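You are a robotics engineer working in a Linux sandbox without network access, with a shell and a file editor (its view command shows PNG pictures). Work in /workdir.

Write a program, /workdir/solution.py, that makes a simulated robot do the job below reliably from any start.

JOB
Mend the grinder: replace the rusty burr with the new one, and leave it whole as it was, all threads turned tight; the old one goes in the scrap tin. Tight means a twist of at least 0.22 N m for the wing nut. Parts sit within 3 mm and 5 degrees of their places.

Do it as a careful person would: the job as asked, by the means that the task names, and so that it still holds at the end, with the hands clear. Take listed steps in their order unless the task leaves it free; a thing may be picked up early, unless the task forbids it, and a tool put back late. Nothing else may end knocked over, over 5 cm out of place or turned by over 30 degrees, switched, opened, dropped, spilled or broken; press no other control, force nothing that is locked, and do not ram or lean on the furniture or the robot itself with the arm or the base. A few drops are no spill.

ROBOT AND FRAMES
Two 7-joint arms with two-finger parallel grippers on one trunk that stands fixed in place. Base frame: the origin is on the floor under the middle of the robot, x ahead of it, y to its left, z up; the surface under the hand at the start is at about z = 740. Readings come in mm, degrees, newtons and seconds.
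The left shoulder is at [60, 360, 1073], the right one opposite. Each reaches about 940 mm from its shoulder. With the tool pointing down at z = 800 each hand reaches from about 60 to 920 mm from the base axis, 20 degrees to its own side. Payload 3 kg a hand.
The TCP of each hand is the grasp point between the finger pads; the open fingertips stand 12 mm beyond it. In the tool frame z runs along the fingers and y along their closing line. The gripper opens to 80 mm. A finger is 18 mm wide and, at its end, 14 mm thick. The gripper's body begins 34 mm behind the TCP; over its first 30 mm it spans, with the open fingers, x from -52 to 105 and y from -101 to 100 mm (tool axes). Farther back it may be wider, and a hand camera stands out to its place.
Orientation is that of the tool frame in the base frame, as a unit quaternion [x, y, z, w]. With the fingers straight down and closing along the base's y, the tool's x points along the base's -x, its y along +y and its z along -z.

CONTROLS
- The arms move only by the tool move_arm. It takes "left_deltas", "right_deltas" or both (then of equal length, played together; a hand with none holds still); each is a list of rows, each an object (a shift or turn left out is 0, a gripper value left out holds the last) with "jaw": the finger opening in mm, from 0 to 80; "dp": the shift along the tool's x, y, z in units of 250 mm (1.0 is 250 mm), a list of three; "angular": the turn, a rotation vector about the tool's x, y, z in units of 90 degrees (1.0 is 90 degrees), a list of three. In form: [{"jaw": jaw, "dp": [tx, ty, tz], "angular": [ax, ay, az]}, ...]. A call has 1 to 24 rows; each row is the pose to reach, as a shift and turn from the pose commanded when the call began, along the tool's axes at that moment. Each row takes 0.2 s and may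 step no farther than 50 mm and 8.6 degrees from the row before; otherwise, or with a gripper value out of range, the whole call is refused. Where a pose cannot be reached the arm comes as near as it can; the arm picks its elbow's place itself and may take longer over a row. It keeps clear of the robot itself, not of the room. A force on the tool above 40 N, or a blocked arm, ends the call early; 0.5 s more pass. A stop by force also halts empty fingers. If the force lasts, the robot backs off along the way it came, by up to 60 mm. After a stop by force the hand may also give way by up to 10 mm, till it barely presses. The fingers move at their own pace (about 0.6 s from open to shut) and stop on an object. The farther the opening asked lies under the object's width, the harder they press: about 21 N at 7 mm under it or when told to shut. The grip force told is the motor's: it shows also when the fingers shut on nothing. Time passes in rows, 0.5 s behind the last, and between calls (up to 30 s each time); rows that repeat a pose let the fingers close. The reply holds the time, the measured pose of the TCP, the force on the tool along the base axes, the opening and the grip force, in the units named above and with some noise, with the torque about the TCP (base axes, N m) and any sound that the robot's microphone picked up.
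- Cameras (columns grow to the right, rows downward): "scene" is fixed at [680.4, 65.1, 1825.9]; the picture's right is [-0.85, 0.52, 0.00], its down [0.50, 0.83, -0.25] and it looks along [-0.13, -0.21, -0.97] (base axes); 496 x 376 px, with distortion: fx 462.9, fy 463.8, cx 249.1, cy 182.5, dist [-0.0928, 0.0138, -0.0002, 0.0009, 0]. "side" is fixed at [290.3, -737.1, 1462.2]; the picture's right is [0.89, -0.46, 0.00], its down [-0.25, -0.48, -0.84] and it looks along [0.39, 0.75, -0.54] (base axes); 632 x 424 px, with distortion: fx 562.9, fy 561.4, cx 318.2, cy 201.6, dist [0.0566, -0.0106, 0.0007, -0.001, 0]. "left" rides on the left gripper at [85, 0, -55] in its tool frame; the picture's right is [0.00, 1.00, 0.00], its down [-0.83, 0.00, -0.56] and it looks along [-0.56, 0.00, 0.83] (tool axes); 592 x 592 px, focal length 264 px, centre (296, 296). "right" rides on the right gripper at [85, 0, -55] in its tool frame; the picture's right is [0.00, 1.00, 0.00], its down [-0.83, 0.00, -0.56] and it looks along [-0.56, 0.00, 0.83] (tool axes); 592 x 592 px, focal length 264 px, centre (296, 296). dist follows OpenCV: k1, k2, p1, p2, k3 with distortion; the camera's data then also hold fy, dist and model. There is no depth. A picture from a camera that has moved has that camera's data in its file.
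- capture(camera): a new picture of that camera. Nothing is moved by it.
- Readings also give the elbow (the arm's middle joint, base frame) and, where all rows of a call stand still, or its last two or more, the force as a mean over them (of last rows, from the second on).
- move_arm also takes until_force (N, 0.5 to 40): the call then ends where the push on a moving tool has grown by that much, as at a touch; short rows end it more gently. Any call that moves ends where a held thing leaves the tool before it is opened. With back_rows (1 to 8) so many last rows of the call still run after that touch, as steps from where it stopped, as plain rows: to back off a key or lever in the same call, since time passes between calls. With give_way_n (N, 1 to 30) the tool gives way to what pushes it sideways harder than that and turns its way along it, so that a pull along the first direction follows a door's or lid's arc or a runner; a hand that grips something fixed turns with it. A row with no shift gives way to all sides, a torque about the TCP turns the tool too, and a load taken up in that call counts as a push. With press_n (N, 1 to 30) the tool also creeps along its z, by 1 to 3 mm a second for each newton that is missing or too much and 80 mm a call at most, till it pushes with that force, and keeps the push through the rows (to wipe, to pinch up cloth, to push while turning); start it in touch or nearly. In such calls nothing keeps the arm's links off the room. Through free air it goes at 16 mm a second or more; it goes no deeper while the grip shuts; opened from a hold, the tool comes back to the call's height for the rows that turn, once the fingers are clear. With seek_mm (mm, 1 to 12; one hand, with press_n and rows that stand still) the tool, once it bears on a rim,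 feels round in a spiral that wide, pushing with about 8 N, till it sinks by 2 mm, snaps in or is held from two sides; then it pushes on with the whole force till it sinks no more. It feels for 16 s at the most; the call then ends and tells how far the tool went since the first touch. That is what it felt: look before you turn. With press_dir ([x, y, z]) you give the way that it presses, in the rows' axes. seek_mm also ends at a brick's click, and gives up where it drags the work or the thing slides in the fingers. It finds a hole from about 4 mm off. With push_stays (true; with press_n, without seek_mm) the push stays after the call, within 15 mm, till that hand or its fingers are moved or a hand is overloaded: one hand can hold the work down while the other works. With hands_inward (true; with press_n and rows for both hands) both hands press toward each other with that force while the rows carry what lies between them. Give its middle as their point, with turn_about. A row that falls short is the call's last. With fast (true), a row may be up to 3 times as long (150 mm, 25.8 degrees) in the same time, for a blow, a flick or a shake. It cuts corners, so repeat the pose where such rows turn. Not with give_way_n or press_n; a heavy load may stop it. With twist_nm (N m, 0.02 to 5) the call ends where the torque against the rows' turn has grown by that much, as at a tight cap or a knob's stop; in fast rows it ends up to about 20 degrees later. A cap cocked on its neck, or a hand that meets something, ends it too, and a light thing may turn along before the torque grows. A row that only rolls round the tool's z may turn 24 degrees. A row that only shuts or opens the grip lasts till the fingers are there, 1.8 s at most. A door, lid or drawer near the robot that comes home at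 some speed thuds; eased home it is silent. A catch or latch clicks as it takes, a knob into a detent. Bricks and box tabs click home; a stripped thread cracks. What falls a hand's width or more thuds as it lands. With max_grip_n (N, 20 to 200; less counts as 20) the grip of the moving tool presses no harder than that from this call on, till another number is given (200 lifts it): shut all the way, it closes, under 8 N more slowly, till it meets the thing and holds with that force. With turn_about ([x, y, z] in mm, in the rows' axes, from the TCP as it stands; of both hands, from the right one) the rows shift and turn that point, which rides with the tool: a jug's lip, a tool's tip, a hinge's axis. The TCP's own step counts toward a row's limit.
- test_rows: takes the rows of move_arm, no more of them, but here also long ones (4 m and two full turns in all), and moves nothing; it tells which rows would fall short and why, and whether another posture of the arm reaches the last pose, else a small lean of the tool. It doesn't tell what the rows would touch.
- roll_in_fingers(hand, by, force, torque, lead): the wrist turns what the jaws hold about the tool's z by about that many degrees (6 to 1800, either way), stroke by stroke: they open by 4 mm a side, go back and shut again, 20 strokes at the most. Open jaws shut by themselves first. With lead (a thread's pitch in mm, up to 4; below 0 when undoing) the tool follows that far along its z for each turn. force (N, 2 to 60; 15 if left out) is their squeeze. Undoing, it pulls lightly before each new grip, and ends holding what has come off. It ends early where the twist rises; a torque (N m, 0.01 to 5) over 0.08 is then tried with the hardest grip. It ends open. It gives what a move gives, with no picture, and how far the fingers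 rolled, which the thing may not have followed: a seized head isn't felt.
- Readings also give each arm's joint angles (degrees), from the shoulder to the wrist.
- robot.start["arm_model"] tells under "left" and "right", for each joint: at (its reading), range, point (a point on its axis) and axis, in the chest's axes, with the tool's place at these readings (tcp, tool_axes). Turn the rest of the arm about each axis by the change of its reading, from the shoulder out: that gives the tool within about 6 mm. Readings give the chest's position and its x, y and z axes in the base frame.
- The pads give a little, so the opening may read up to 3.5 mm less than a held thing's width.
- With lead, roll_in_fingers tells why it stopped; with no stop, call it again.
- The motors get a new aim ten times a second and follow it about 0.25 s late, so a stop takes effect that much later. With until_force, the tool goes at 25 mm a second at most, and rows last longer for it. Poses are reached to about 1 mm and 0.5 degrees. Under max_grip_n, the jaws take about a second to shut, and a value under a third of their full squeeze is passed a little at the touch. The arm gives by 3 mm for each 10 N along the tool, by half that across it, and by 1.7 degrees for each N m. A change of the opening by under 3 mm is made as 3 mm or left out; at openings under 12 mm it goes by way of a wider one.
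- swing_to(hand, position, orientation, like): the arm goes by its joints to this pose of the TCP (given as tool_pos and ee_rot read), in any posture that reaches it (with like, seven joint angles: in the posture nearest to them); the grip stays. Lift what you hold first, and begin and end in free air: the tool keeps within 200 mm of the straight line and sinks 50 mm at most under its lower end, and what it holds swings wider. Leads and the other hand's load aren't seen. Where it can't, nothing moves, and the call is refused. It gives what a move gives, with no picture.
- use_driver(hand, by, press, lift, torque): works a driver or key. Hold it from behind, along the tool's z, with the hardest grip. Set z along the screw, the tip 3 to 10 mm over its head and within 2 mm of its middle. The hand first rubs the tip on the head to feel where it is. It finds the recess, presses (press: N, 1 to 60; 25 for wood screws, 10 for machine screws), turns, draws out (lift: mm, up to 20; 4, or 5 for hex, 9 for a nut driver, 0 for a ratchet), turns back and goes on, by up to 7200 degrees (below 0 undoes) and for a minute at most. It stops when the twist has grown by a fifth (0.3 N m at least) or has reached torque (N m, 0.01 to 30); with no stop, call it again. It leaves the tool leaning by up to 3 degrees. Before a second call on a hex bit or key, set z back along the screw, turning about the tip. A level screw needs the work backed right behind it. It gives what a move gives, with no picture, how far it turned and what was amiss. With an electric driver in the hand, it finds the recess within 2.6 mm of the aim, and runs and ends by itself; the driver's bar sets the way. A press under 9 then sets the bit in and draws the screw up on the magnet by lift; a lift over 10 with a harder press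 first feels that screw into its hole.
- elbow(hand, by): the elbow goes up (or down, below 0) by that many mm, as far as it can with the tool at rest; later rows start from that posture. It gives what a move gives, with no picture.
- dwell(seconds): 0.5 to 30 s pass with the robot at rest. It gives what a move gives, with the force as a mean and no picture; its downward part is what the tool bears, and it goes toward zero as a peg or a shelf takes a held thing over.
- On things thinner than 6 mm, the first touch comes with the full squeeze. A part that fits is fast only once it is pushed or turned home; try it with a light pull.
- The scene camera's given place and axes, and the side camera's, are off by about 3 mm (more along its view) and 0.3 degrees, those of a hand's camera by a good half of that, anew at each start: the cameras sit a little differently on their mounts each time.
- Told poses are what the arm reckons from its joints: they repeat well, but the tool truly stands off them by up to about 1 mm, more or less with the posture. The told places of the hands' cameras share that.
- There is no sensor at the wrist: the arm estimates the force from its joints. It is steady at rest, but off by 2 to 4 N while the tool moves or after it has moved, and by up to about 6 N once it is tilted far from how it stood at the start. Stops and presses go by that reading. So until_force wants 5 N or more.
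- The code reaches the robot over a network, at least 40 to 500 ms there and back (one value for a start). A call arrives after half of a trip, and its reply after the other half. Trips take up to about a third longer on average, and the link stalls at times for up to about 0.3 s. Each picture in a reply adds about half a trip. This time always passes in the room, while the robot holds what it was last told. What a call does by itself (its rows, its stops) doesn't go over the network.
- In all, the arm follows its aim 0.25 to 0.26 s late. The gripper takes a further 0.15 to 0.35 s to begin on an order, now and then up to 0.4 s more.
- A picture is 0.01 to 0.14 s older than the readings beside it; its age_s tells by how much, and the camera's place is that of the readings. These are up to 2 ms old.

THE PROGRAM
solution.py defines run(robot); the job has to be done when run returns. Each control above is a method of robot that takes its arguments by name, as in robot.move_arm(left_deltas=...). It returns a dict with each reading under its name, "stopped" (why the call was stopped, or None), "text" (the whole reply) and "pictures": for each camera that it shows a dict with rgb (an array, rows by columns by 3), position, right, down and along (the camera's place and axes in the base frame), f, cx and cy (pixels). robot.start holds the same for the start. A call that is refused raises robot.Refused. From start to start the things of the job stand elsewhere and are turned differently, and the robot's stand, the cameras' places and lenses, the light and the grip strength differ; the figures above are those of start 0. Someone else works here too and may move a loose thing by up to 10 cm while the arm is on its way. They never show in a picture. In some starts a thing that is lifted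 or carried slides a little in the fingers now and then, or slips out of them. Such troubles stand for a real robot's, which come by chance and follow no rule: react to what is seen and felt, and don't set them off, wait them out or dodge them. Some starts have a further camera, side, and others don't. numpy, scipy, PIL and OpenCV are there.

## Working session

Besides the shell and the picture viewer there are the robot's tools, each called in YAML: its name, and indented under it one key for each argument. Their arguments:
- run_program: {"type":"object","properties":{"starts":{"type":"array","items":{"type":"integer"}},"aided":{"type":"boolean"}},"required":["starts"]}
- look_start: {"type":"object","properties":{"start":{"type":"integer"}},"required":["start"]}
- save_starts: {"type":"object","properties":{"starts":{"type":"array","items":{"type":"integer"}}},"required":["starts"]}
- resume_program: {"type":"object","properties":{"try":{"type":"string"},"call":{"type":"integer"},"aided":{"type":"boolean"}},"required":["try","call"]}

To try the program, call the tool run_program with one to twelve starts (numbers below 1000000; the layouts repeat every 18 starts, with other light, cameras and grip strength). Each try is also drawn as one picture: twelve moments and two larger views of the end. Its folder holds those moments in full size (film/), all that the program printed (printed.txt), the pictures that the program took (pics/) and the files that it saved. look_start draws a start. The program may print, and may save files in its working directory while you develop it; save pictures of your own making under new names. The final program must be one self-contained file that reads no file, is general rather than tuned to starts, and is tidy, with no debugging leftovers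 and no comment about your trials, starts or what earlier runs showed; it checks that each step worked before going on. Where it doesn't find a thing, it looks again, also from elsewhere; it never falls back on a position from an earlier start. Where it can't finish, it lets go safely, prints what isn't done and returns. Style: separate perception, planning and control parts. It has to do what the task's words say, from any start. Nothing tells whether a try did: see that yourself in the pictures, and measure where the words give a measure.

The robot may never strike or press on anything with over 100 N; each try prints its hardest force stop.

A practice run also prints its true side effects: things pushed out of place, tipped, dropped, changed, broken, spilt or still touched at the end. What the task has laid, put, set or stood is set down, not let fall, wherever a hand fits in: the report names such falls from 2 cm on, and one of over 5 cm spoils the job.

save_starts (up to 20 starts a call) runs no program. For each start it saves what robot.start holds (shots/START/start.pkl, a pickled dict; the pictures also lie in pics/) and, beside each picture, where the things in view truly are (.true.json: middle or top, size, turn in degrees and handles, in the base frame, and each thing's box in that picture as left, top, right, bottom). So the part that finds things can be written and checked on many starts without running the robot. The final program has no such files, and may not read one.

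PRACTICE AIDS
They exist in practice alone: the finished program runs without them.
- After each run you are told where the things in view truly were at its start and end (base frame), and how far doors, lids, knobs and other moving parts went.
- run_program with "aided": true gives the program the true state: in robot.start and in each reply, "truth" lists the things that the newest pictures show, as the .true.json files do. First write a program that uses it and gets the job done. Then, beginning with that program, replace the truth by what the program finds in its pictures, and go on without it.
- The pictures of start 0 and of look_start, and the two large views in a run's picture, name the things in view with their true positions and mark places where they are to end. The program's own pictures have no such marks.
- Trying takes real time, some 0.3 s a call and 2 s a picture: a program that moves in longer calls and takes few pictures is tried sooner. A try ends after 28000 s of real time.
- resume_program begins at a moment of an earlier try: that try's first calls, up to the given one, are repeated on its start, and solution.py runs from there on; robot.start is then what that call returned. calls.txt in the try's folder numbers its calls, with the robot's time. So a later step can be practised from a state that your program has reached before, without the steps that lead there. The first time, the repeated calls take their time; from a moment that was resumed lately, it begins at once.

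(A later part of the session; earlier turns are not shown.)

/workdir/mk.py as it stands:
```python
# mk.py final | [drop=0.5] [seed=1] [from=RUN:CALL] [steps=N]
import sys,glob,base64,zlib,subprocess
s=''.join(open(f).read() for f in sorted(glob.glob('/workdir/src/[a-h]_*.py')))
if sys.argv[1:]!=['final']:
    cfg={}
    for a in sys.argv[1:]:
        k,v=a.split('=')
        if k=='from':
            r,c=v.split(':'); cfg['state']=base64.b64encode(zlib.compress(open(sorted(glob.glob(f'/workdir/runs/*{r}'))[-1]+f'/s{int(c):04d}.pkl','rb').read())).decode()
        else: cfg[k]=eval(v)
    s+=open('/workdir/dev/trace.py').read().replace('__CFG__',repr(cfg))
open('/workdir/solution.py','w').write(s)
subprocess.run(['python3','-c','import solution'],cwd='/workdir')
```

```bash
cd /workdir && wc -l src/*.py dev/*.py && cat mk.sh && cat src/a_*.py src/b_*.py
```

```text
    24 src/a_head.py
   237 src/b_geometry.py
    41 src/c_shapes.py
   207 src/d_perception.py
   279 src/e_world.py
   282 src/f_planning.py
   130 src/g_control.py
   471 src/h_job.py
    20 dev/e1.py
     7 dev/e10.py
    20 dev/e2.py
    23 dev/e3.py
    24 dev/e4.py
    26 dev/e5.py
    27 dev/e6.py
    65 dev/e7.py
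    19 dev/e8.py
    24 dev/e9.py
    65 dev/lib0.py
   109 dev/trace.py
  2100 total
python3 /workdir/mk.py "$@"
"""Mend the grinder: strip it, put the rusty burr in the scrap tin, fit the new one and rebuild it.

Lengths are in mm and angles in degrees. A pose is a 4 x 4 matrix in the robot's base frame.
The file has five parts: geometry, perception, planning, control and the job itself.
"""
import itertools
from functools import cached_property, partial
from typing import NamedTuple

import cv2
import numpy as np
from scipy.spatial import ConvexHull, cKDTree
from scipy.spatial.distance import cdist
from scipy.spatial.transform import Rotation


class Failed(Exception):
    """A step cannot be done."""


class Retry(Exception):
    """A step went wrong in a way that another attempt can put right."""


# ======================================================================================
# Geometry: poses, solids and the shapes of the things
# ======================================================================================

DOWN = np.array([0.0, 0.0, -1.0])


def shift(x=0.0, y=0.0, z=0.0):
    pose = np.eye(4)
    pose[:3, 3] = x, y, z
    return pose


def turn(x=0.0, y=0.0, z=0.0):
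    """The pose for a rotation vector."""
    pose = np.eye(4)
    pose[:3, :3] = Rotation.from_rotvec([x, y, z], degrees=True).as_matrix()
    return pose


def inverse(pose):
    return np.linalg.inv(pose)


def carry(pose, points):
    return np.asarray(points, float) @ pose[:3, :3].T + pose[:3, 3]


def placed(pose, position):
    """The same orientation at another position."""
    pose = pose.copy()
    pose[:3, 3] = position
    return pose


def rotation_vector(pose):
    return Rotation.from_matrix(pose[:3, :3]).as_rotvec(degrees=True)


def yaw_of(pose):
    return np.degrees(np.arctan2(pose[1, 0], pose[0, 0]))


def tilt_of(pose):
    return np.degrees(np.arccos(np.clip(pose[2, 2], -1, 1)))


def upright(pose):
    return placed(turn(z=yaw_of(pose)), pose[:3, 3])


def wrap(angle, period=360.0):
    return (angle + period / 2) % period - period / 2


def unit(vectors):
    return vectors / (np.linalg.norm(vectors, axis=-1, keepdims=True) + 1e-12)


def angle_between(a, b):
    return np.degrees(np.arccos(np.clip((a * b).sum(-1), -1, 1)))


def along_line(a, b, spacing):
    """Evenly spaced points between a and b, the ends left out."""
    count = max(1, int(round(np.linalg.norm(np.subtract(b, a)) / spacing)))
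    return a + np.outer((np.arange(count) + 0.5) / count, np.subtract(b, a))


class Round:
    """A solid of revolution about z; its profile lists (radius, height) from the foot up."""

    def __init__(self, *profile, at=(0, 0), smooth=False):
        self.radii, self.heights = np.array(profile, float).T
        self.centre = np.array([*at, 0.0])
        self.smooth = smooth
        self.corners = np.vstack([self.circle(radius, height, 8)[0] for radius, height in profile])

    def holds(self, points, margin):
        x, y, z = np.moveaxis(points - self.centre, -1, 0)
        radius = np.interp(z, self.heights, self.radii) + margin
        return (z > self.heights[0] - margin) & (z < self.heights[-1] + margin) & (np.hypot(x, y) < radius)

    def circle(self, radius, height, spacing):
        angles = np.linspace(0, 2 * np.pi, max(12, int(2 * np.pi * radius / spacing)), endpoint=False)
        cos, sin = np.cos(angles), np.sin(angles)
        return self.centre + np.c_[radius * cos, radius * sin, height + 0 * cos], np.c_[-sin, cos, 0 * cos]

    def edges(self, eye, spacing):
        """The rims and the outline seen from the eye, as pairs of points and their directions."""
        profile = list(zip(self.radii, self.heights))
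        found = [] if self.smooth else [self.circle(*rim, spacing) for rim in profile]
        x, y, z = eye - self.centre
        for (r0, z0), (r1, z1) in zip(profile, profile[1:]):
            cosine = (r0 + (r1 - r0) / (z1 - z0) * (z - z0)) / np.hypot(x, y) if z1 > z0 else 1
            if abs(cosine) < 1:
                for angle in np.arctan2(y, x) + np.arccos(cosine) * np.array([-1, 1]):
                    a, b = ([r * np.cos(angle), r * np.sin(angle), h] for r, h in ((r0, z0), (r1, z1)))
                    points = self.centre + along_line(a, b, spacing)
                    found.append((points, np.tile(unit(np.subtract(b, a)), (len(points), 1))))
        return found

    def skin(self, spacing):
        profile = np.r_[[[0, self.heights[0]]], np.c_[self.radii, self.heights], [[0, self.heights[-1]]]]
        rims = np.vstack([profile[1:-1]] + [along_line(a, b, spacing) for a, b in zip(profile, profile[1:])])
        return np.vstack([self.circle(*rim, spacing)[0] for rim in rims])


class Convex:
    """The convex solid round some corners."""

    def __init__(self, corners):
        self.corners = np.array(corners, float)
        hull = ConvexHull(self.corners)
        self.planes = np.unique(hull.equations.round(6), axis=0)
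        self.facets = self.corners[hull.simplices]
        self.creases = [self.corners[np.intersect1d(hull.simplices[a], hull.simplices[b])]
                        for a, others in enumerate(hull.neighbors) for b in others
                        if a < b and hull.equations[a, :3] @ hull.equations[b, :3] < 0.999]

    def holds(self, points, margin):
        return (points @ self.planes[:, :3].T + self.planes[:, 3] < margin).all(-1)

    def edges(self, eye, spacing):
        lines = [(along_line(a, b, spacing), unit(b - a)) for a, b in self.creases]
        return [(points, np.tile(direction, (len(points), 1))) for points, direction in lines]

    def skin(self, spacing):
        points = np.vstack([self.corners] + [along_line(a, end, spacing / 2) for a, b, c in self.facets
                                             for end in along_line(b, c, spacing / 2)])
        cells = np.unique((points // spacing).astype(int), axis=0, return_index=True)[1]
        return np.vstack([self.corners, points[cells]])


def block(xs, ys, zs):
    return Convex(list(itertools.product(xs, ys, zs)))


def square(side, zs):
    return block((-side / 2, side / 2), (-side / 2, side / 2), zs)


def slab(outline, thickness):
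    """An outline in x and z, drawn out along y."""
    return Convex([(x, y, z) for x, z in outline for y in (-thickness / 2, thickness / 2)])


class Shape:
    """Solids with hollows cut out of them. The origin is the middle of the foot."""

    def __init__(self, solids, hollows=(), period=0, grain=6.0, lies=()):
        self.solids, self.hollows = list(solids), list(hollows)
        self.period = period            # the turn after which it looks the same; 0 if it is round
        self.grain = grain
        self.corners = np.vstack([solid.corners for solid in self.solids])
        # Its poses at rest on a level surface: upright, and tipped over by each rotation vector in lies.
        self.rests = [self.grounded(turn(*tipped), 0.0) for tipped in [(0, 0), *lies]]

    def lowest(self, pose):
        return (self.corners @ pose[2, :3]).min() + pose[2, 3]

    def grounded(self, pose, height):
        """The pose, raised or lowered until the shape's lowest point is at the height."""
        return shift(z=height - self.lowest(pose)) @ pose

    @cached_property
    def skin(self):
        points = np.vstack([solid.skin(self.grain) for solid in self.solids + self.hollows])
        around = np.array(list(itertools.product((-0.6, 0, 0.6), repeat=3)))
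        return points[self.holds(points[:, None] + around).any(1)] if self.hollows else points

    @cached_property
    def middle(self):
        return (self.skin.min(0) + self.skin.max(0)) / 2

    @cached_property
    def radius(self):
        return np.linalg.norm(self.skin - self.middle, axis=1).max()

    @cached_property
    def height(self):
        return self.skin[:, 2].max()

    @cached_property
    def falls(self):
        """A lookup of directions that may point down, and the one that does so once the shape has toppled from each."""
        cells = np.array(list(itertools.product(*map(np.linspace, self.skin.min(0), self.skin.max(0), [31] * 3))))
        levers = self.corners[ConvexHull(self.corners).vertices] - cells[self.holds(cells)].mean(0)
        heights, angles = np.linspace(-1, 1, 4000), np.arange(4000) * np.pi * (3 - 5 ** 0.5)
        starts = downs = np.c_[np.sqrt(1 - heights ** 2) * np.cos(angles), np.sqrt(1 - heights ** 2) * np.sin(angles), heights]
        for step in np.geomspace(0.1, 0.002, 200):
            lever = levers[(downs @ levers.T).argmax(1)]
            downs = unit(downs - step * unit(lever - downs * (lever * downs).sum(1, keepdims=True)))
        return cKDTree(starts), downs

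    def topple(self, downs):
        """The directions in the shape's frame that point down at rest, if it is let go with these pointing down."""
        starts, ends = self.falls
        return ends[starts.query(downs)[1]]

    def toppled(self, pose, height):
        """The pose at rest on a surface at the height, if it is let go there in the given pose."""
        rest = carry(placed(pose, 0), self.topple(-pose[2, :3]))
        tipping = turn(*unit(np.cross(rest, DOWN)) * angle_between(rest, DOWN))
        middle = carry(pose, self.middle)
        return self.grounded(shift(*middle) @ tipping @ shift(*-middle) @ pose, height)

    def holds(self, points):
        inside = np.any([solid.holds(points, -0.15) for solid in self.solids], axis=0)
        for hollow in self.hollows:
            inside &= ~hollow.holds(points, 0.15)
        return inside

    def touches(self, points, margin):
        """Whether any of the points is within the margin of the solids."""
        points = points[np.linalg.norm(points - self.middle, axis=1) < self.radius + margin]
        return len(points) > 0 and any(solid.holds(points, margin).any() for solid in self.solids)

    def edges(self, eye, spacing):
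        pieces = [piece for solid in self.solids + self.hollows for piece in solid.edges(eye, spacing)]
        return np.vstack([piece[0] for piece in pieces]), np.vstack([piece[1] for piece in pieces])

    def hides(self, points, eye):
        """Which of the points lie behind the shape as the eye sees them (all in the shape's frame)."""
        rays = unit(eye - points)
        offsets = self.middle - points
        nearest = (offsets * rays).sum(1)
        chord = np.sqrt(np.maximum(self.radius ** 2 - (offsets ** 2).sum(1) + nearest ** 2, 0))
        first = np.maximum(nearest - chord, 0)
        last = np.minimum(nearest + chord, np.linalg.norm(eye - points, axis=1))
        crossing = last > first
        steps = first[crossing, None] + np.outer((last - first)[crossing], np.linspace(0, 1, 48) ** 1.4)
        hidden = np.zeros(len(points), bool)
        hidden[crossing] = self.holds(points[crossing, None] + steps[..., None] * rays[crossing, None]).any(1)
        return hidden
```

```bash
cd /workdir && cat src/c_*.py src/d_*.py
```

```text
WING = [(8, 1), (22.8, 10), (22.8, 21.8), (15.6, 21.8), (8, 13)]
NUT = Shape([Round((10.5, 0), (10.5, 14)), slab(WING, 5.8), slab([(-x, z) for x, z in WING], 5.8)],
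            [Round((5.1, 0), (5.1, 14))], period=180, grain=3, lies=[(87, 23), (87, -23), (134, 0), (180, 0)])
BUSH = Shape([Round((14, 0), (14, 8))], [Round((5.8, 0), (5.8, 8))], grain=3, lies=[(90, 0)])
KNOB = Round((7, 7), (8.5, 16), (11, 28), (12, 35), (11.7, 39), (10.5, 43), (8, 46.5), (4, 48.5), (1, 49),
             at=(68, 0), smooth=True)
CRANK = Shape([square(29, (0, 13)), block((14.5, 78), (-7.6, 7.6), (0, 7)), KNOB],
              [square(17.6, (0, 13))], period=360, grain=4, lies=[(84, 9), (-84, 9), (0, 156)])
BELL = Shape([Round((39, 0), (39, 36.2), (27, 36.2), (27, 82))],
             [Round((34.5, 0), (34.5, 32), (22.2, 32), (22.2, 82))], lies=[(90, 0), (105, 0), (180, 0)])
RUNNER = Shape([Round((26, 0), (26, 11), (12.3, 11), (12.3, 75.2)), square(17, (75.2, 88))],
               [square(10.8, (0, 88))], period=90, grain=4, lies=[(102, 0), (71, 71)])
BURR = Shape([Round((27, 0), (27, 13))], [Round((5.4, 0), (5.4, 13))], grain=4, lies=[(90, 0)])
SPOUT = Convex([(x, y, z + rise) for x in (-11.5, 11.5) for y, z in ((-38, 47), (-86, 29)) for rise in (0, 9)])
BASE = Shape([block((-58.7, 58.7), (-44, 44), (0, 9.5)), Round((35, 10), (26, 30), (27, 38), (41, 48), smooth=True),
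              Round((40.8, 48), (40.8, 60), (33.3, 60), (33.3, 63.6)), SPOUT], period=360)
SPINDLE = Shape([Round((4.85, 64), (4.85, 181), (3.9, 182))], grain=3)
TIN = Shape([block((-60, 60), (-50, 50), (0, 25))], [block((-56, 56), (-46, 46), (4, 25))], period=180, grain=4)
LEAFLET = Shape([Convex([(x, y, z) for x in (-210, 210) for y, z in ((-96, 0), (39, 265), (45, 0))])],
                period=360, grain=14)

# The hand, in the tool frame; a finger's origin is on the face of its pad.
PAD = Shape([block((-9, 8.7), (-0.15, 8.95), (-5.5, 9.6))])
FINGER = Shape([block((-9, 9), (0.5, 14), (-5.5, 11)),
                Convex([(x, y, z) for x in (-10, 10)
                        for y, z in ((8, -5.5), (15, -5.5), (31, -22), (38, -36), (15, -36), (15, -17))])])
PALM = Shape([slab([(side * x, z) for side in (-1, 1) for x, z in ((19, -34), (25, -60), (32, -100), (32, -137))], 204)])
WRIST = Shape([block((-52, -20), (-25, 25), (-82, -42)), slab([(74, -62), (96, -47), (111, -69), (89, -84)], 30),
               slab([(30, -90), (80, -62), (89, -80), (30, -107)], 16), Round((48, -290), (48, -107))])
CAMERA_MOUNT = shift(85, 0, -55) @ turn(y=-34.3) @ turn(z=90)


def pads(gap):
    return [(PAD, turn(z=side) @ shift(y=gap / 2)) for side in (0, 180)]


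def hand_pieces(tool, gap):
    """The shapes of the hand with their poses."""
    return [(FINGER, tool @ local) for _, local in pads(gap)] + [(PALM, tool), (WRIST, tool)]


# ======================================================================================
# Perception: pictures, and fitting the shapes to the edges in them
# ======================================================================================

class View:
    """A picture from a hand's camera, with the camera's pose on the tool and the tool's pose."""

    def __init__(self, picture, mount, tool=np.eye(4), screens=()):
        self.picture, self.image, self.focal = picture, picture['rgb'], picture['f']
        self.mount, self.tool, self.camera = mount, tool, tool @ mount
        self.centre = np.array([picture['cx'], picture['cy']]) - 0.5
        self.screens = list(screens)    # (shape, pose) of what stands in the way, such as the hand
        self.eye = self.camera[:3, 3]

    def from_tool(self):
        """The same view in the tool's frame, with only the fingers and the palm in the way."""
        return View(self.picture, self.mount, screens=[(shape, inverse(self.tool) @ pose) for shape, pose in self.screens[:3]])

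    def project(self, points):
        local = carry(inverse(self.camera), points)
        return self.centre + self.focal * local[..., :2] / np.maximum(local[..., 2:], 1.0)

    def at_height(self, pixels, height):
        """Where the rays through the pixels meet a level plane."""
        rays = np.c_[(pixels - self.centre) / self.focal, np.ones(len(pixels))] @ self.camera[:3, :3].T
        return self.eye + rays * ((height - self.eye[2]) / np.minimum(rays[:, 2:], -1e-3))

    def shows(self, points, screens=()):
        """Which of the points are in the picture and not behind one of the screens."""
        pixels = self.project(points)
        shown = ((pixels > 4) & (pixels < np.array(self.image.shape[1::-1]) - 5)).all(1)
        for shape, pose in [*screens, *self.screens]:
            back = inverse(pose)
            shown[shown] = ~shape.hides(carry(back, points[shown]), carry(back, self.eye))
        return shown

    def outline(self, shape, pose, screens=(), pixels_apart=3.0):
        """The shape's edges that show, as points and directions in the shape's own frame."""
        eye = carry(inverse(pose), self.eye)
        spacing = pixels_apart * np.linalg.norm(eye - shape.middle) / self.focal
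        points, directions = shape.edges(eye, max(spacing, shape.radius / 40))
        shown = self.shows(carry(pose, points), [(shape, pose), *screens])
        return points[shown], directions[shown]

    def normals(self, points, directions):
        """The pixels of edge points and the directions across the edge there."""
        pixels = self.project(points)
        along = unit(self.project(points + 0.1 * directions) - pixels)
        return pixels, along[:, ::-1] * [1, -1]

    @cached_property
    def tones(self):
        lab = cv2.cvtColor(self.image.astype(np.float32) / 255, cv2.COLOR_RGB2Lab)
        return cv2.GaussianBlur(lab, (0, 0), 0.6)

    def steps(self, pixels, normals, reach):
        """Colour steps across each edge point within reach: their offsets and their weights (0 to 1)."""
        offsets = np.arange(-reach - 1.5, reach + 1.6, 0.5)
        across = pixels[:, None] + offsets[:, None] * normals[:, None]
        along = normals[:, None, ::-1] * [1, -1]
        profile = sum(cv2.remap(self.tones, (across + side * along).astype(np.float32), None, cv2.INTER_CUBIC,
                                borderMode=cv2.BORDER_REPLICATE) for side in (-1.5, 0, 1.5)) / 3
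        slope = np.linalg.norm(profile[:, 2:] - profile[:, :-2], axis=2)
        before, here, after = slope[:, :-2], slope[:, 1:-1], slope[:, 2:]
        peak = (here > before) & (here >= after)
        fine = 0.25 * (after - before) / np.where(peak, 2 * here - before - after, np.inf)
        return offsets[2:-2] + fine, peak * here ** 2 / (here ** 2 + 2.0 ** 2)

    @cached_property
    def edge_maps(self):
        """For eight directions, how much of an edge crosses each pixel (0 to 1, or a little below 0)."""
        tones = cv2.GaussianBlur(self.tones, (0, 0), 0.6)
        dx, dy = (cv2.Sobel(tones, cv2.CV_32F, *order, scale=1 / 8) for order in ((1, 0), (0, 1)))
        xx, xy, yy = (dx * dx).sum(2), (dx * dy).sum(2), (dy * dy).sum(2)
        angles = np.arange(8) * np.pi / 4
        return np.array([((xx - yy) * np.cos(a) + 2 * xy * np.sin(a)) / (xx + yy + 1.2 ** 2) for a in angles])

    @cached_property
    def colours(self):
        """Masks of the colours that tell the things apart, judged against the table, which fills most of the view."""
        red, green, blue = np.moveaxis(np.log(cv2.GaussianBlur(self.image, (0, 0), 1.0) + 6.0), 2, 0)
        redder, bluer, lighter = (tone - np.median(tone[:len(tone) * 3 // 5]) for tone in (red - green, blue - green, green))
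        rough = np.abs(self.edge_maps[:2]).max(0) > 0.5
        table = (np.abs(redder) < 0.09) & (np.abs(bluer) < 0.16) & ~rough
        blue, red = (redder < -0.3) & (bluer > 0.65) & (lighter < -0.3), (redder > 0.6) & (bluer > 0.25)
        return {'table': table, 'blue': blue, 'red': red, 'other': ~(table | red | blue),
                'paper': (np.abs(redder) < 0.14) & (bluer > 0.22) & (lighter > -0.15)}

    def only(self, colour):
        """The view with nothing in it but the filled patches of one colour."""
        outlines = cv2.findContours(self.colours[colour].astype(np.uint8), cv2.RETR_EXTERNAL, cv2.CHAIN_APPROX_NONE)[0]
        image = cv2.drawContours(np.zeros(self.image.shape, np.uint8), outlines, -1, (255, 255, 255), cv2.FILLED)
        return View({**self.picture, 'rgb': cv2.GaussianBlur(image, (0, 0), 1.5)}, self.mount, self.tool, self.screens)

    def covered(self, pieces):
        """The mask of the pixels on which the given shapes lie."""
        mask = np.zeros(self.image.shape[:2], np.uint8)
        for shape, pose in pieces:
            for solid in shape.solids:
                points = carry(pose, solid.corners)
                points = points[carry(inverse(self.camera), points)[:, 2] > 5]
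                if len(points):
                    cv2.fillConvexPoly(mask, cv2.convexHull(self.project(points).round().astype(np.int32)), 1)
        return cv2.dilate(mask, np.ones((7, 7), np.uint8)) > 0

    def blobs(self, mask, height, size):
        """Places at the given height of those patches of a mask that are about size across."""
        mask = cv2.morphologyEx(mask.astype(np.uint8), cv2.MORPH_CLOSE, np.ones((7, 7), np.uint8))
        _, _, stats, centres = cv2.connectedComponentsWithStats(mask)
        places = self.at_height(centres[1:], height)
        across = np.sqrt(stats[1:, cv2.CC_STAT_AREA]) * carry(inverse(self.camera), places)[:, 2] / self.focal
        return list(places[(across > size / 3) & (across < size * 2.5)])

    def ripple(self, pose, radii):
        """How much the lightness wavers along circles about a pose's z axis, as it does over radial grooves."""
        angles = np.linspace(0, 2 * np.pi, 180, endpoint=False)
        points = carry(pose, np.outer(radii, np.ones(180)).reshape(-1, 1) * np.tile(np.c_[np.cos(angles), np.sin(angles), 0 * angles], (len(radii), 1)))
        lightness = cv2.remap(self.tones[..., 0], self.project(points)[None].astype(np.float32), None, cv2.INTER_LINEAR)[0]
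        return np.median(np.abs(lightness - np.roll(lightness, 3))[self.shows(points)]) / np.median(lightness)


def moved(pose, change, pivot):
    """The pose after a shift and a turn (six numbers, base axes) about a point."""
    return shift(*(pivot + change[:3])) @ turn(*change[3:]) @ shift(*-pivot) @ pose


def refine(shapes, pose, views, slack, screens=(), reach=4.0, pivot=None):
    """Fit a rigid group of shapes to the edges near them.

    shapes: (shape, its pose in the group); slack: how far the group may be off, as six numbers
    (shift and turn in base axes) or as a 6 x 6 matrix whose columns are such changes.
    Returns the pose and the share of the edges that the pictures bear out.
    """
    slack = np.diag(slack) if np.ndim(slack) == 1 else slack
    pivot = pose[:3, 3].copy() if pivot is None else pivot
    start, amounts, support = pose, np.zeros(6), 0.0
    for sweep, width in enumerate(np.geomspace(reach, 1.2, 3)):
        group = [(shape, pose @ local) for shape, local in shapes]
        found = []
        for view, (index, (shape, local)) in itertools.product(views, enumerate(shapes)):
            others = [*group[:index], *group[index + 1:], *screens]
            points, directions = view.outline(shape, pose @ local, others)
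            if len(points):
                pixels, normals = view.normals(carry(pose @ local, points), directions @ (pose @ local)[:3, :3].T)
                found.append((view, carry(local, points), pixels, normals, *view.steps(pixels, normals, 2 * width)))
        if sum(len(entry[1]) for entry in found) < 12:
            return start, 0.0
        for spread in np.geomspace(width, width / 2, 4):
            nudged = [moved(start, slack @ (amounts + 1e-3 * axis), pivot) for axis in np.eye(6)]
            normal, gradient, hits = np.eye(6), -amounts, []
            for view, points, pixels, normals, offsets, weights in found:
                now, *then = (((view.project(carry(p, points)) - pixels) * normals).sum(1) for p in [pose, *nudged])
                jacobian = (np.transpose(then) - now[:, None]) / 1e-3
                misses = offsets - now[:, None]
                likely = weights * np.exp(-0.5 * (misses / spread) ** 2)
                trust = likely / (likely.sum(1, keepdims=True) + 0.3) / (2.0 * spread) ** 2
                normal = normal + jacobian.T @ (jacobian * trust.sum(1, keepdims=True))
                gradient = gradient + jacobian.T @ (trust * misses).sum(1)
                hits.append(likely.max(1))
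            amounts = amounts + np.linalg.solve(normal, gradient)
            pose = moved(start, slack @ amounts, pivot)
            support = np.concatenate(hits).mean()
    return pose, support


def search(shapes, pose, views, radius, yaws, screens=(), plane=(0, 1)):
    """The shift within a radius along two axes, and the turn among the yaws, at which a group of shapes suits best.

    Returns the score (0 to 1) and the pose.
    """
    pivot = carry(pose @ shapes[0][1], shapes[0][0].middle)
    step = 1.5 * min(np.linalg.norm(view.eye - pivot) / view.focal for view in views)
    line = np.arange(-np.ceil(radius / step), np.ceil(radius / step) + 1) * step
    offsets = np.array([(a, b) for a in line for b in line if np.hypot(a, b) <= radius + step]) @ np.eye(3)[list(plane)]
    best = (-1.0, pose)
    for yaw in yaws:
        turned = moved(pose, np.array([0, 0, 0, 0, 0, yaw]), pivot)
        group = [(shape, turned @ local) for shape, local in shapes]
        total, count = np.zeros(len(offsets)), 20
        for view, (index, (shape, place)) in itertools.product(views, enumerate(group)):
            points, directions = view.outline(shape, place, [*group[:index], *group[index + 1:], *screens], 5.0)
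            points = carry(place, points)
            normals = view.normals(points, directions @ place[:3, :3].T)[1]
            bins = np.round(np.arctan2(normals[:, 1], normals[:, 0]) * 8 / np.pi).astype(int) % 8
            pixels = np.clip(view.project(points + offsets[:, None]).round().astype(int), 0,
                             np.array(view.image.shape[1::-1]) - 1)
            total += view.edge_maps[bins, pixels[..., 1], pixels[..., 0]].sum(1)
            count += len(points)
        if total.max() / count > best[0]:
            best = (total.max() / count, shift(*offsets[total.argmax()]) @ turned)
    return best


def alone(shape):
    return [(shape, np.eye(4))]


def calibrate(picture, gap):
    """The pose of a hand's camera on the tool, from a picture of the wide open, dark finger pads; None if they don't show."""
    view = View(picture, CAMERA_MOUNT)
    points = np.vstack([carry(pose, shape.skin) for shape, pose in pads(gap)])
    offsets = np.array(list(itertools.product(np.arange(-6, 6.1, 0.75), repeat=3)))
    lightness = cv2.remap(view.tones[..., 0], view.project(points + offsets[:, None]).astype(np.float32), None, cv2.INTER_LINEAR)
    error = shift(*offsets[lightness.mean(1).argmin()])
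    for reach in (4.0, 3.0):
        error, support = refine(pads(gap), error, [view], [3, 3, 3, 0.05, 0.05, 0.15], reach=reach)
    return inverse(error) @ CAMERA_MOUNT if support > 0.2 else None
```

```bash
cd /workdir && cat src/e_*.py
```

```text
# How far a thing may be from where it is thought to be: three shifts and three turns.
ON_TABLE = [4, 4, 0.7, 0.1, 0.1, 4]
ASKEW = [4, 4, 4, 8, 8, 8]
ON_SPINDLE = [0.6, 0.6, 2, 2, 2, 4]
IN_FINGERS = [1.0, 0.3, 0.25, 0.3, 1.0, 0.3]
SLID = [4, 0.3, 4, 0.5, 10, 0.5]


class Thing:
    """Something in the room, and where it is believed to be."""

    def __init__(self, name, shape, seat=None, colour='other', seen=0.42):
        self.name, self.shape, self.colour = name, shape, colour
        self.seat = seat                # the height of its foot in the grinder
        self.seen = seen                # the share of its edges that must show for it to count as seen
        self.pose = None                # None while it is in a hand or its place is unknown
        self.lost_at = None

    @property
    def middle(self):
        return carry(self.pose, self.shape.middle)

    @property
    def stands(self):
        return tilt_of(self.pose) < 10

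    def lose(self, pose):
        """Note that it was last known at this pose and has to be looked for."""
        self.pose, self.lost_at = None, pose


def best_turn(shape, pose, views, yaws, screens):
    """The pose, turned about the shape's own axis by the one of the yaws that suits the views best."""
    return max((search(alone(shape), pose @ turn(z=yaw), views, 0, [0], screens) for yaw in yaws),
               key=lambda found: found[0])[1]


def in_fingers(shape, held, views):
    """The pose in the tool of a held shape that was last at held, and the support for it."""
    views = [view.from_tool() for view in views]
    still = refine(alone(shape), held, views, IN_FINGERS, reach=2.5, pivot=np.zeros(3))
    angles = range(-24, 25, 3) if still[1] > 0.5 else range(-60, 61, 3)
    starts = [search(alone(shape), turn(y=angle) @ held, views, 11, [0], plane=(0, 2)) for angle in angles]
    slid = refine(alone(shape), max(starts, key=lambda start: start[0])[1], views, SLID, reach=2.5, pivot=np.zeros(3))
    return slid if slid[1] > still[1] + 0.02 else still


def lying(shape, pose, views, screens):
    """Fit a loose shape near a pose: flat on the table if it can be, else propped up on something."""
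    fits = []
    if tilt_of(pose) < 12:
        fits.append(refine(alone(shape), upright(pose), views, ON_TABLE, screens, reach=3.0))
    if len(shape.rests) > 1:
        pivot = carry(pose, shape.middle)
        for reach in (5.0, 3.0):
            pose, support = refine(alone(shape), pose, views, ASKEW, screens, reach=reach, pivot=pivot)
        fits.append((pose, support - 0.05 * len(fits)))
    return max(fits, key=lambda fit: fit[1])


class World:
    """What is known of the table and the things on it."""

    CELL = 5.0
    CORNER = np.array([150.0, -800.0])
    CELLS = (200, 300)

    def __init__(self):
        self.table = 740.0
        self.bare = np.zeros(self.CELLS, bool)
        self.axis = None                # the foot of the spindle, turned as the crank was found
        self.base, self.spindle = Thing('grinder', BASE, 0, 'blue', 0.3), Thing('spindle', SPINDLE, 0)
        self.old_burr, self.new_burr = Thing('rusty burr', BURR, 64), Thing('new burr', BURR, 64)
        self.runner, self.bell = Thing('runner', RUNNER, 77), Thing('bell', BELL, 60)
        self.crank, self.bush = Thing('crank', CRANK, 152), Thing('bush', BUSH, 165)
        self.nut = Thing('wing nut', NUT, 173)
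        self.tin = Thing('scrap tin', TIN, colour='red', seen=0.18)
        self.leaflet = Thing('leaflet', LEAFLET, colour='paper', seen=0.15)
        self.grinder = [self.base, self.spindle, self.old_burr, self.runner, self.bell, self.crank, self.bush, self.nut]
        self.things = self.grinder + [self.new_burr, self.tin, self.leaflet]

    def obstacles(self):
        return [thing for thing in self.things if thing.pose is not None]

    def pieces(self, *left_out):
        return [(thing.shape, thing.pose) for thing in self.obstacles() if thing not in left_out]

    def on_grinder(self, pose):
        return np.linalg.norm((pose - self.axis)[:2, 3]) < 12

    def beside(self, pose):
        """The things that something at this pose lies on, in or under."""
        return [thing for thing in self.obstacles() if np.linalg.norm((thing.pose - pose)[:2, 3]) < 22]

    def seat_of(self, part):
        """Where a part belongs in the grinder. The crank follows the square on the runner."""
        if part is self.crank and self.runner.pose is not None:
            turned = wrap(yaw_of(self.runner.pose) - yaw_of(self.axis), 90)
            return placed(self.axis @ turn(z=turned), self.runner.pose[:3, 3] + [0, 0, part.seat - self.runner.seat])
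        return self.spindle.pose @ shift(z=part.seat)

    def seated(self, part):
        """Whether a part is down in its place. Until the nut clamps them, all but the bell may sit a little askew."""
        if part.pose is None:
            return False
        play = 2.2 if part is self.bell else 4.5
        return np.abs(part.pose - self.axis @ shift(z=part.seat))[:3, 3].max() < play and tilt_of(part.pose) < 2 * play

    def grid(self):
        """The middles of the cells of the table's map."""
        cells = np.moveaxis(np.indices(self.CELLS), 0, -1) * self.CELL + self.CORNER
        return np.dstack([cells, np.full(self.CELLS, self.table)])

    def map_table(self, view):
        """Mark the cells where the view shows the bare table, or a known thing on it other than the leaflet."""
        bare = (view.colours['table'] | view.covered(self.pieces(self.leaflet))) & ~view.covered(view.screens)
        pixels = view.project(self.grid()).astype(np.float32)
        self.bare |= cv2.remap(bare.astype(np.uint8), pixels, None, cv2.INTER_NEAREST) > 0

    def over_bare_table(self, view):
        """The mask of the pixels that look at cells which were bare."""
        pixels = np.indices(view.image.shape[:2])[::-1].reshape(2, -1).T
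        cells = (view.at_height(pixels, self.table)[:, :2] - self.CORNER) / self.CELL
        cells = np.clip(cells[:, ::-1], -1, 1000).reshape(*view.image.shape[:2], 2).astype(np.float32)
        return cv2.remap(self.bare.astype(np.uint8), cells, None, cv2.INTER_NEAREST) > 0

    def on_table(self, places):
        """Those of the places that lie within the outline of the table."""
        outlines = cv2.findContours(self.bare.astype(np.uint8), cv2.RETR_EXTERNAL, cv2.CHAIN_APPROX_SIMPLE)[0]
        hull = cv2.convexHull(max(outlines, key=cv2.contourArea))
        return [place for place in places
                if cv2.pointPolygonTest(hull, tuple((place[:2] - self.CORNER)[::-1] / self.CELL), True) > 2]

    def patches(self, thing, view):
        """Places where the view shows something of the thing's colour and size that no known thing explains."""
        if thing.lost_at is None:
            mask = ~view.covered(self.pieces(thing))
        else:                           # it may have come to lie in the tin or on the grinder's foot
            mask = self.over_bare_table(view) & ~view.covered(self.pieces(thing, self.tin, self.base))
        mask &= view.colours[thing.colour] & ~view.covered(view.screens)
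        return self.on_table(view.blobs(mask, self.table + min(thing.shape.height / 2, 25), thing.shape.radius * 1.4))

    def candidates(self, thing, view, places, shapes=None):
        """Poses in which the view may show a thing that rests near one of the places, with scores; the best first."""
        shape, known, found = thing.shape, self.pieces(thing), []
        for place, rest in itertools.product(places, shape.rests):
            period = shape.period if tilt_of(rest) % 180 < 1 else 360
            pose = shift(*(place - carry(rest, shape.middle))[:2], self.table) @ rest
            yaws = np.arange(0, max(period, 1), 6)
            found.append(search(shapes or alone(shape), pose, [view], 15 + shape.radius / 3, yaws, known))
        return sorted(found, key=lambda candidate: -candidate[0])

    def spot(self, thing, views, shapes=None):
        """Search the views for a thing that stands on the table; its pose or None."""
        found, tried = [], []
        for view in views:
            places = [place for place in self.patches(thing, view)
                      if all(np.linalg.norm(place - other) > 15 for other in tried)]
            tried += places
            found += [candidate for candidate in self.candidates(thing, view, places, shapes) if tilt_of(candidate[1]) < 1]
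        found.sort(key=lambda candidate: -candidate[0])
        fits = [refine(shapes or alone(thing.shape), pose, views, ON_TABLE, self.pieces(thing), reach=3.0) for _, pose in found[:3]]
        pose, support = max(fits, key=lambda fit: fit[1], default=(None, 0.0))
        return pose if support > thing.seen else None

    def locate(self, thing, views, place):
        """Work out from close views how a thing lies near a place; returns whether it is there."""
        fits = []
        for view in views:
            for _, pose in self.candidates(thing, view, [place])[:3]:
                ray = view.eye - carry(pose, thing.shape.middle)
                fits += [lying(thing.shape, shift(*ray * rise / ray[2]) @ pose, views, self.pieces(thing)) for rise in (0, 8)]
        pose, support = max(fits, key=lambda fit: fit[1])
        if support > thing.seen:
            thing.pose = pose
            self.tell_sides(thing, views[-1])
        return support > thing.seen

    def tell_sides(self, thing, view):
        """A ring's outline is the same either way up; only the new burr has an upper side that matters, the grooved one."""
        if thing.shape in (BURR, BUSH):
            flip = shift(z=thing.shape.height) @ turn(x=180)
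            top = thing.pose if tilt_of(thing.pose) < 90 else thing.pose @ flip
            smooth = thing is self.new_burr and tilt_of(top) < 45 and view.ripple(top @ shift(z=BURR.height), (15, 19, 23)) < 0.03
            thing.pose = top @ flip if smooth else top

    def spot_grinder(self, views):
        """Find the whole grinder."""
        body = alone(BASE) + [(BELL, shift(z=self.bell.seat)), (BUSH, shift(z=self.bush.seat))]
        pose = self.spot(self.base, views, body)
        if pose is not None:
            self.base.pose = self.axis = pose
            self.measure_grinder(views)

    def measure_grinder(self, views):
        """Fit the whole grinder, with the turns of its crank and its nut; it also tells the height of the table."""
        def best_turn_of(part, yaws):
            pose = best_turn(part.shape, self.axis @ shift(z=part.seat), views, yaws, [])
            return turn(z=yaw_of(pose) - yaw_of(self.axis))

        turns = {self.base: best_turn_of(self.base, yaw_of(self.base.pose) - yaw_of(self.axis) + np.array([0, 180])),
                 self.crank: best_turn_of(self.crank, range(0, 360, 4)),
                 self.nut: best_turn_of(self.nut, range(0, 180, 4))}
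        parts = [self.base, self.bell, self.crank, self.bush, self.nut]
        group = [(part.shape, shift(z=part.seat) @ turns.get(part, np.eye(4))) for part in parts]
        pose = upright(refine(group, self.axis, views, [4, 4, 4, 0.01, 0.01, 2])[0])
        for part in self.grinder:
            part.pose = pose @ shift(z=part.seat) @ turns.get(part, turns[self.crank])
        self.follow(self.crank, views)
        self.axis = self.spindle.pose = placed(turn(z=yaw_of(self.crank.pose)), pose[:3, 3])
        self.table = pose[2, 3]

    def spot_leaflet(self, views):
        """Find the leaflet, which stands near the grinder and faces the robot, by the outline of its paper."""
        views = [view.only('paper') for view in views]
        known = self.pieces(self.leaflet)
        rough = []
        for view in views:
            rows, columns = np.nonzero((view.image[..., 0] > 0) & ~view.covered(known + view.screens))
            places = view.at_height(np.c_[columns, rows][::20], self.table + 80)
            rough += list(places[np.linalg.norm(places - self.base.middle, axis=1) < 450])
        if rough:
            pose = shift(*np.median(rough, axis=0)[:2], self.table) @ turn(z=-90)
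            pose = search(alone(LEAFLET), pose, views, 150, np.arange(-30, 31, 3), known)[1]
            pose, support = refine(alone(LEAFLET), pose, views, [8, 8, 0.1, 0.01, 0.01, 2], known)
            self.leaflet.pose = pose if support > self.leaflet.seen else None

    def survey(self, views):
        """Find in the views what is still missing; returns the things that remain so."""
        for view in views:
            self.map_table(view)
        if self.base.pose is None:
            self.spot_grinder(views)
        if self.leaflet.pose is None and self.base.pose is not None:
            self.spot_leaflet(views)
        for thing in (self.tin, self.new_burr):
            if thing.pose is None:
                thing.pose = self.spot(thing, views)
        for view in views:
            self.map_table(view)
        return [thing for thing in (self.base, self.leaflet, self.tin, self.new_burr) if thing.pose is None]

    def follow(self, thing, views):
        """Bring the pose of a thing up to date from views of its place; returns whether it is there."""
        shape, pose, known = thing.shape, thing.pose, self.pieces(thing)
        half = shape.period // 2
        if self.on_grinder(pose):
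            pose = best_turn(shape, pose, views, range(-half, half + 1, 3), known)
            pose, support = refine(alone(shape), pose, views, ON_SPINDLE, known, reach=3.0)
        else:
            half = min(half, 45) if thing.stands and shape is not CRANK else 15
            pose = search(alone(shape), pose, views, 20, range(-half, half + 1, 3), known)[1]
            pose, support = lying(shape, pose, views, known)
        if support > thing.seen:
            thing.pose = upright(pose) if tilt_of(pose) < 2 else pose
        return support > thing.seen

    def on_spindle(self, part, views):
        """Look whether a lost part is on the spindle, if that is where it was lost; returns whether it is there."""
        if part.seat is None or np.linalg.norm((part.lost_at - self.axis)[:2, 3]) > 45:
            return False
        known, fits = self.pieces(part), []
        half = part.shape.period // 2
        for height in np.arange(part.seat, SPINDLE.height + 1, 3)[:6]:
            pose = best_turn(part.shape, self.axis @ shift(z=height), views, range(-half, half + 1, 4), known)
            fits.append(refine(alone(part.shape), pose, views, ON_SPINDLE, known, reach=3.0))
        pose, support = max(fits, key=lambda fit: fit[1])
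        if support > part.seen:
            part.pose = pose
        return support > part.seen

    def sight_spindle(self, views):
        """Measure the spindle as the arm reckons it in the posture from which the views were taken."""
        screens = self.pieces(self.spindle)
        pose, support = refine(alone(SPINDLE), self.axis, views, [1, 1, 0.7, 0.01, 0.01, 0.01], screens, reach=3.0,
                               pivot=carry(self.axis, [0, 0, SPINDLE.height]))
        self.spindle.pose = pose if support > self.spindle.seen else self.axis
```

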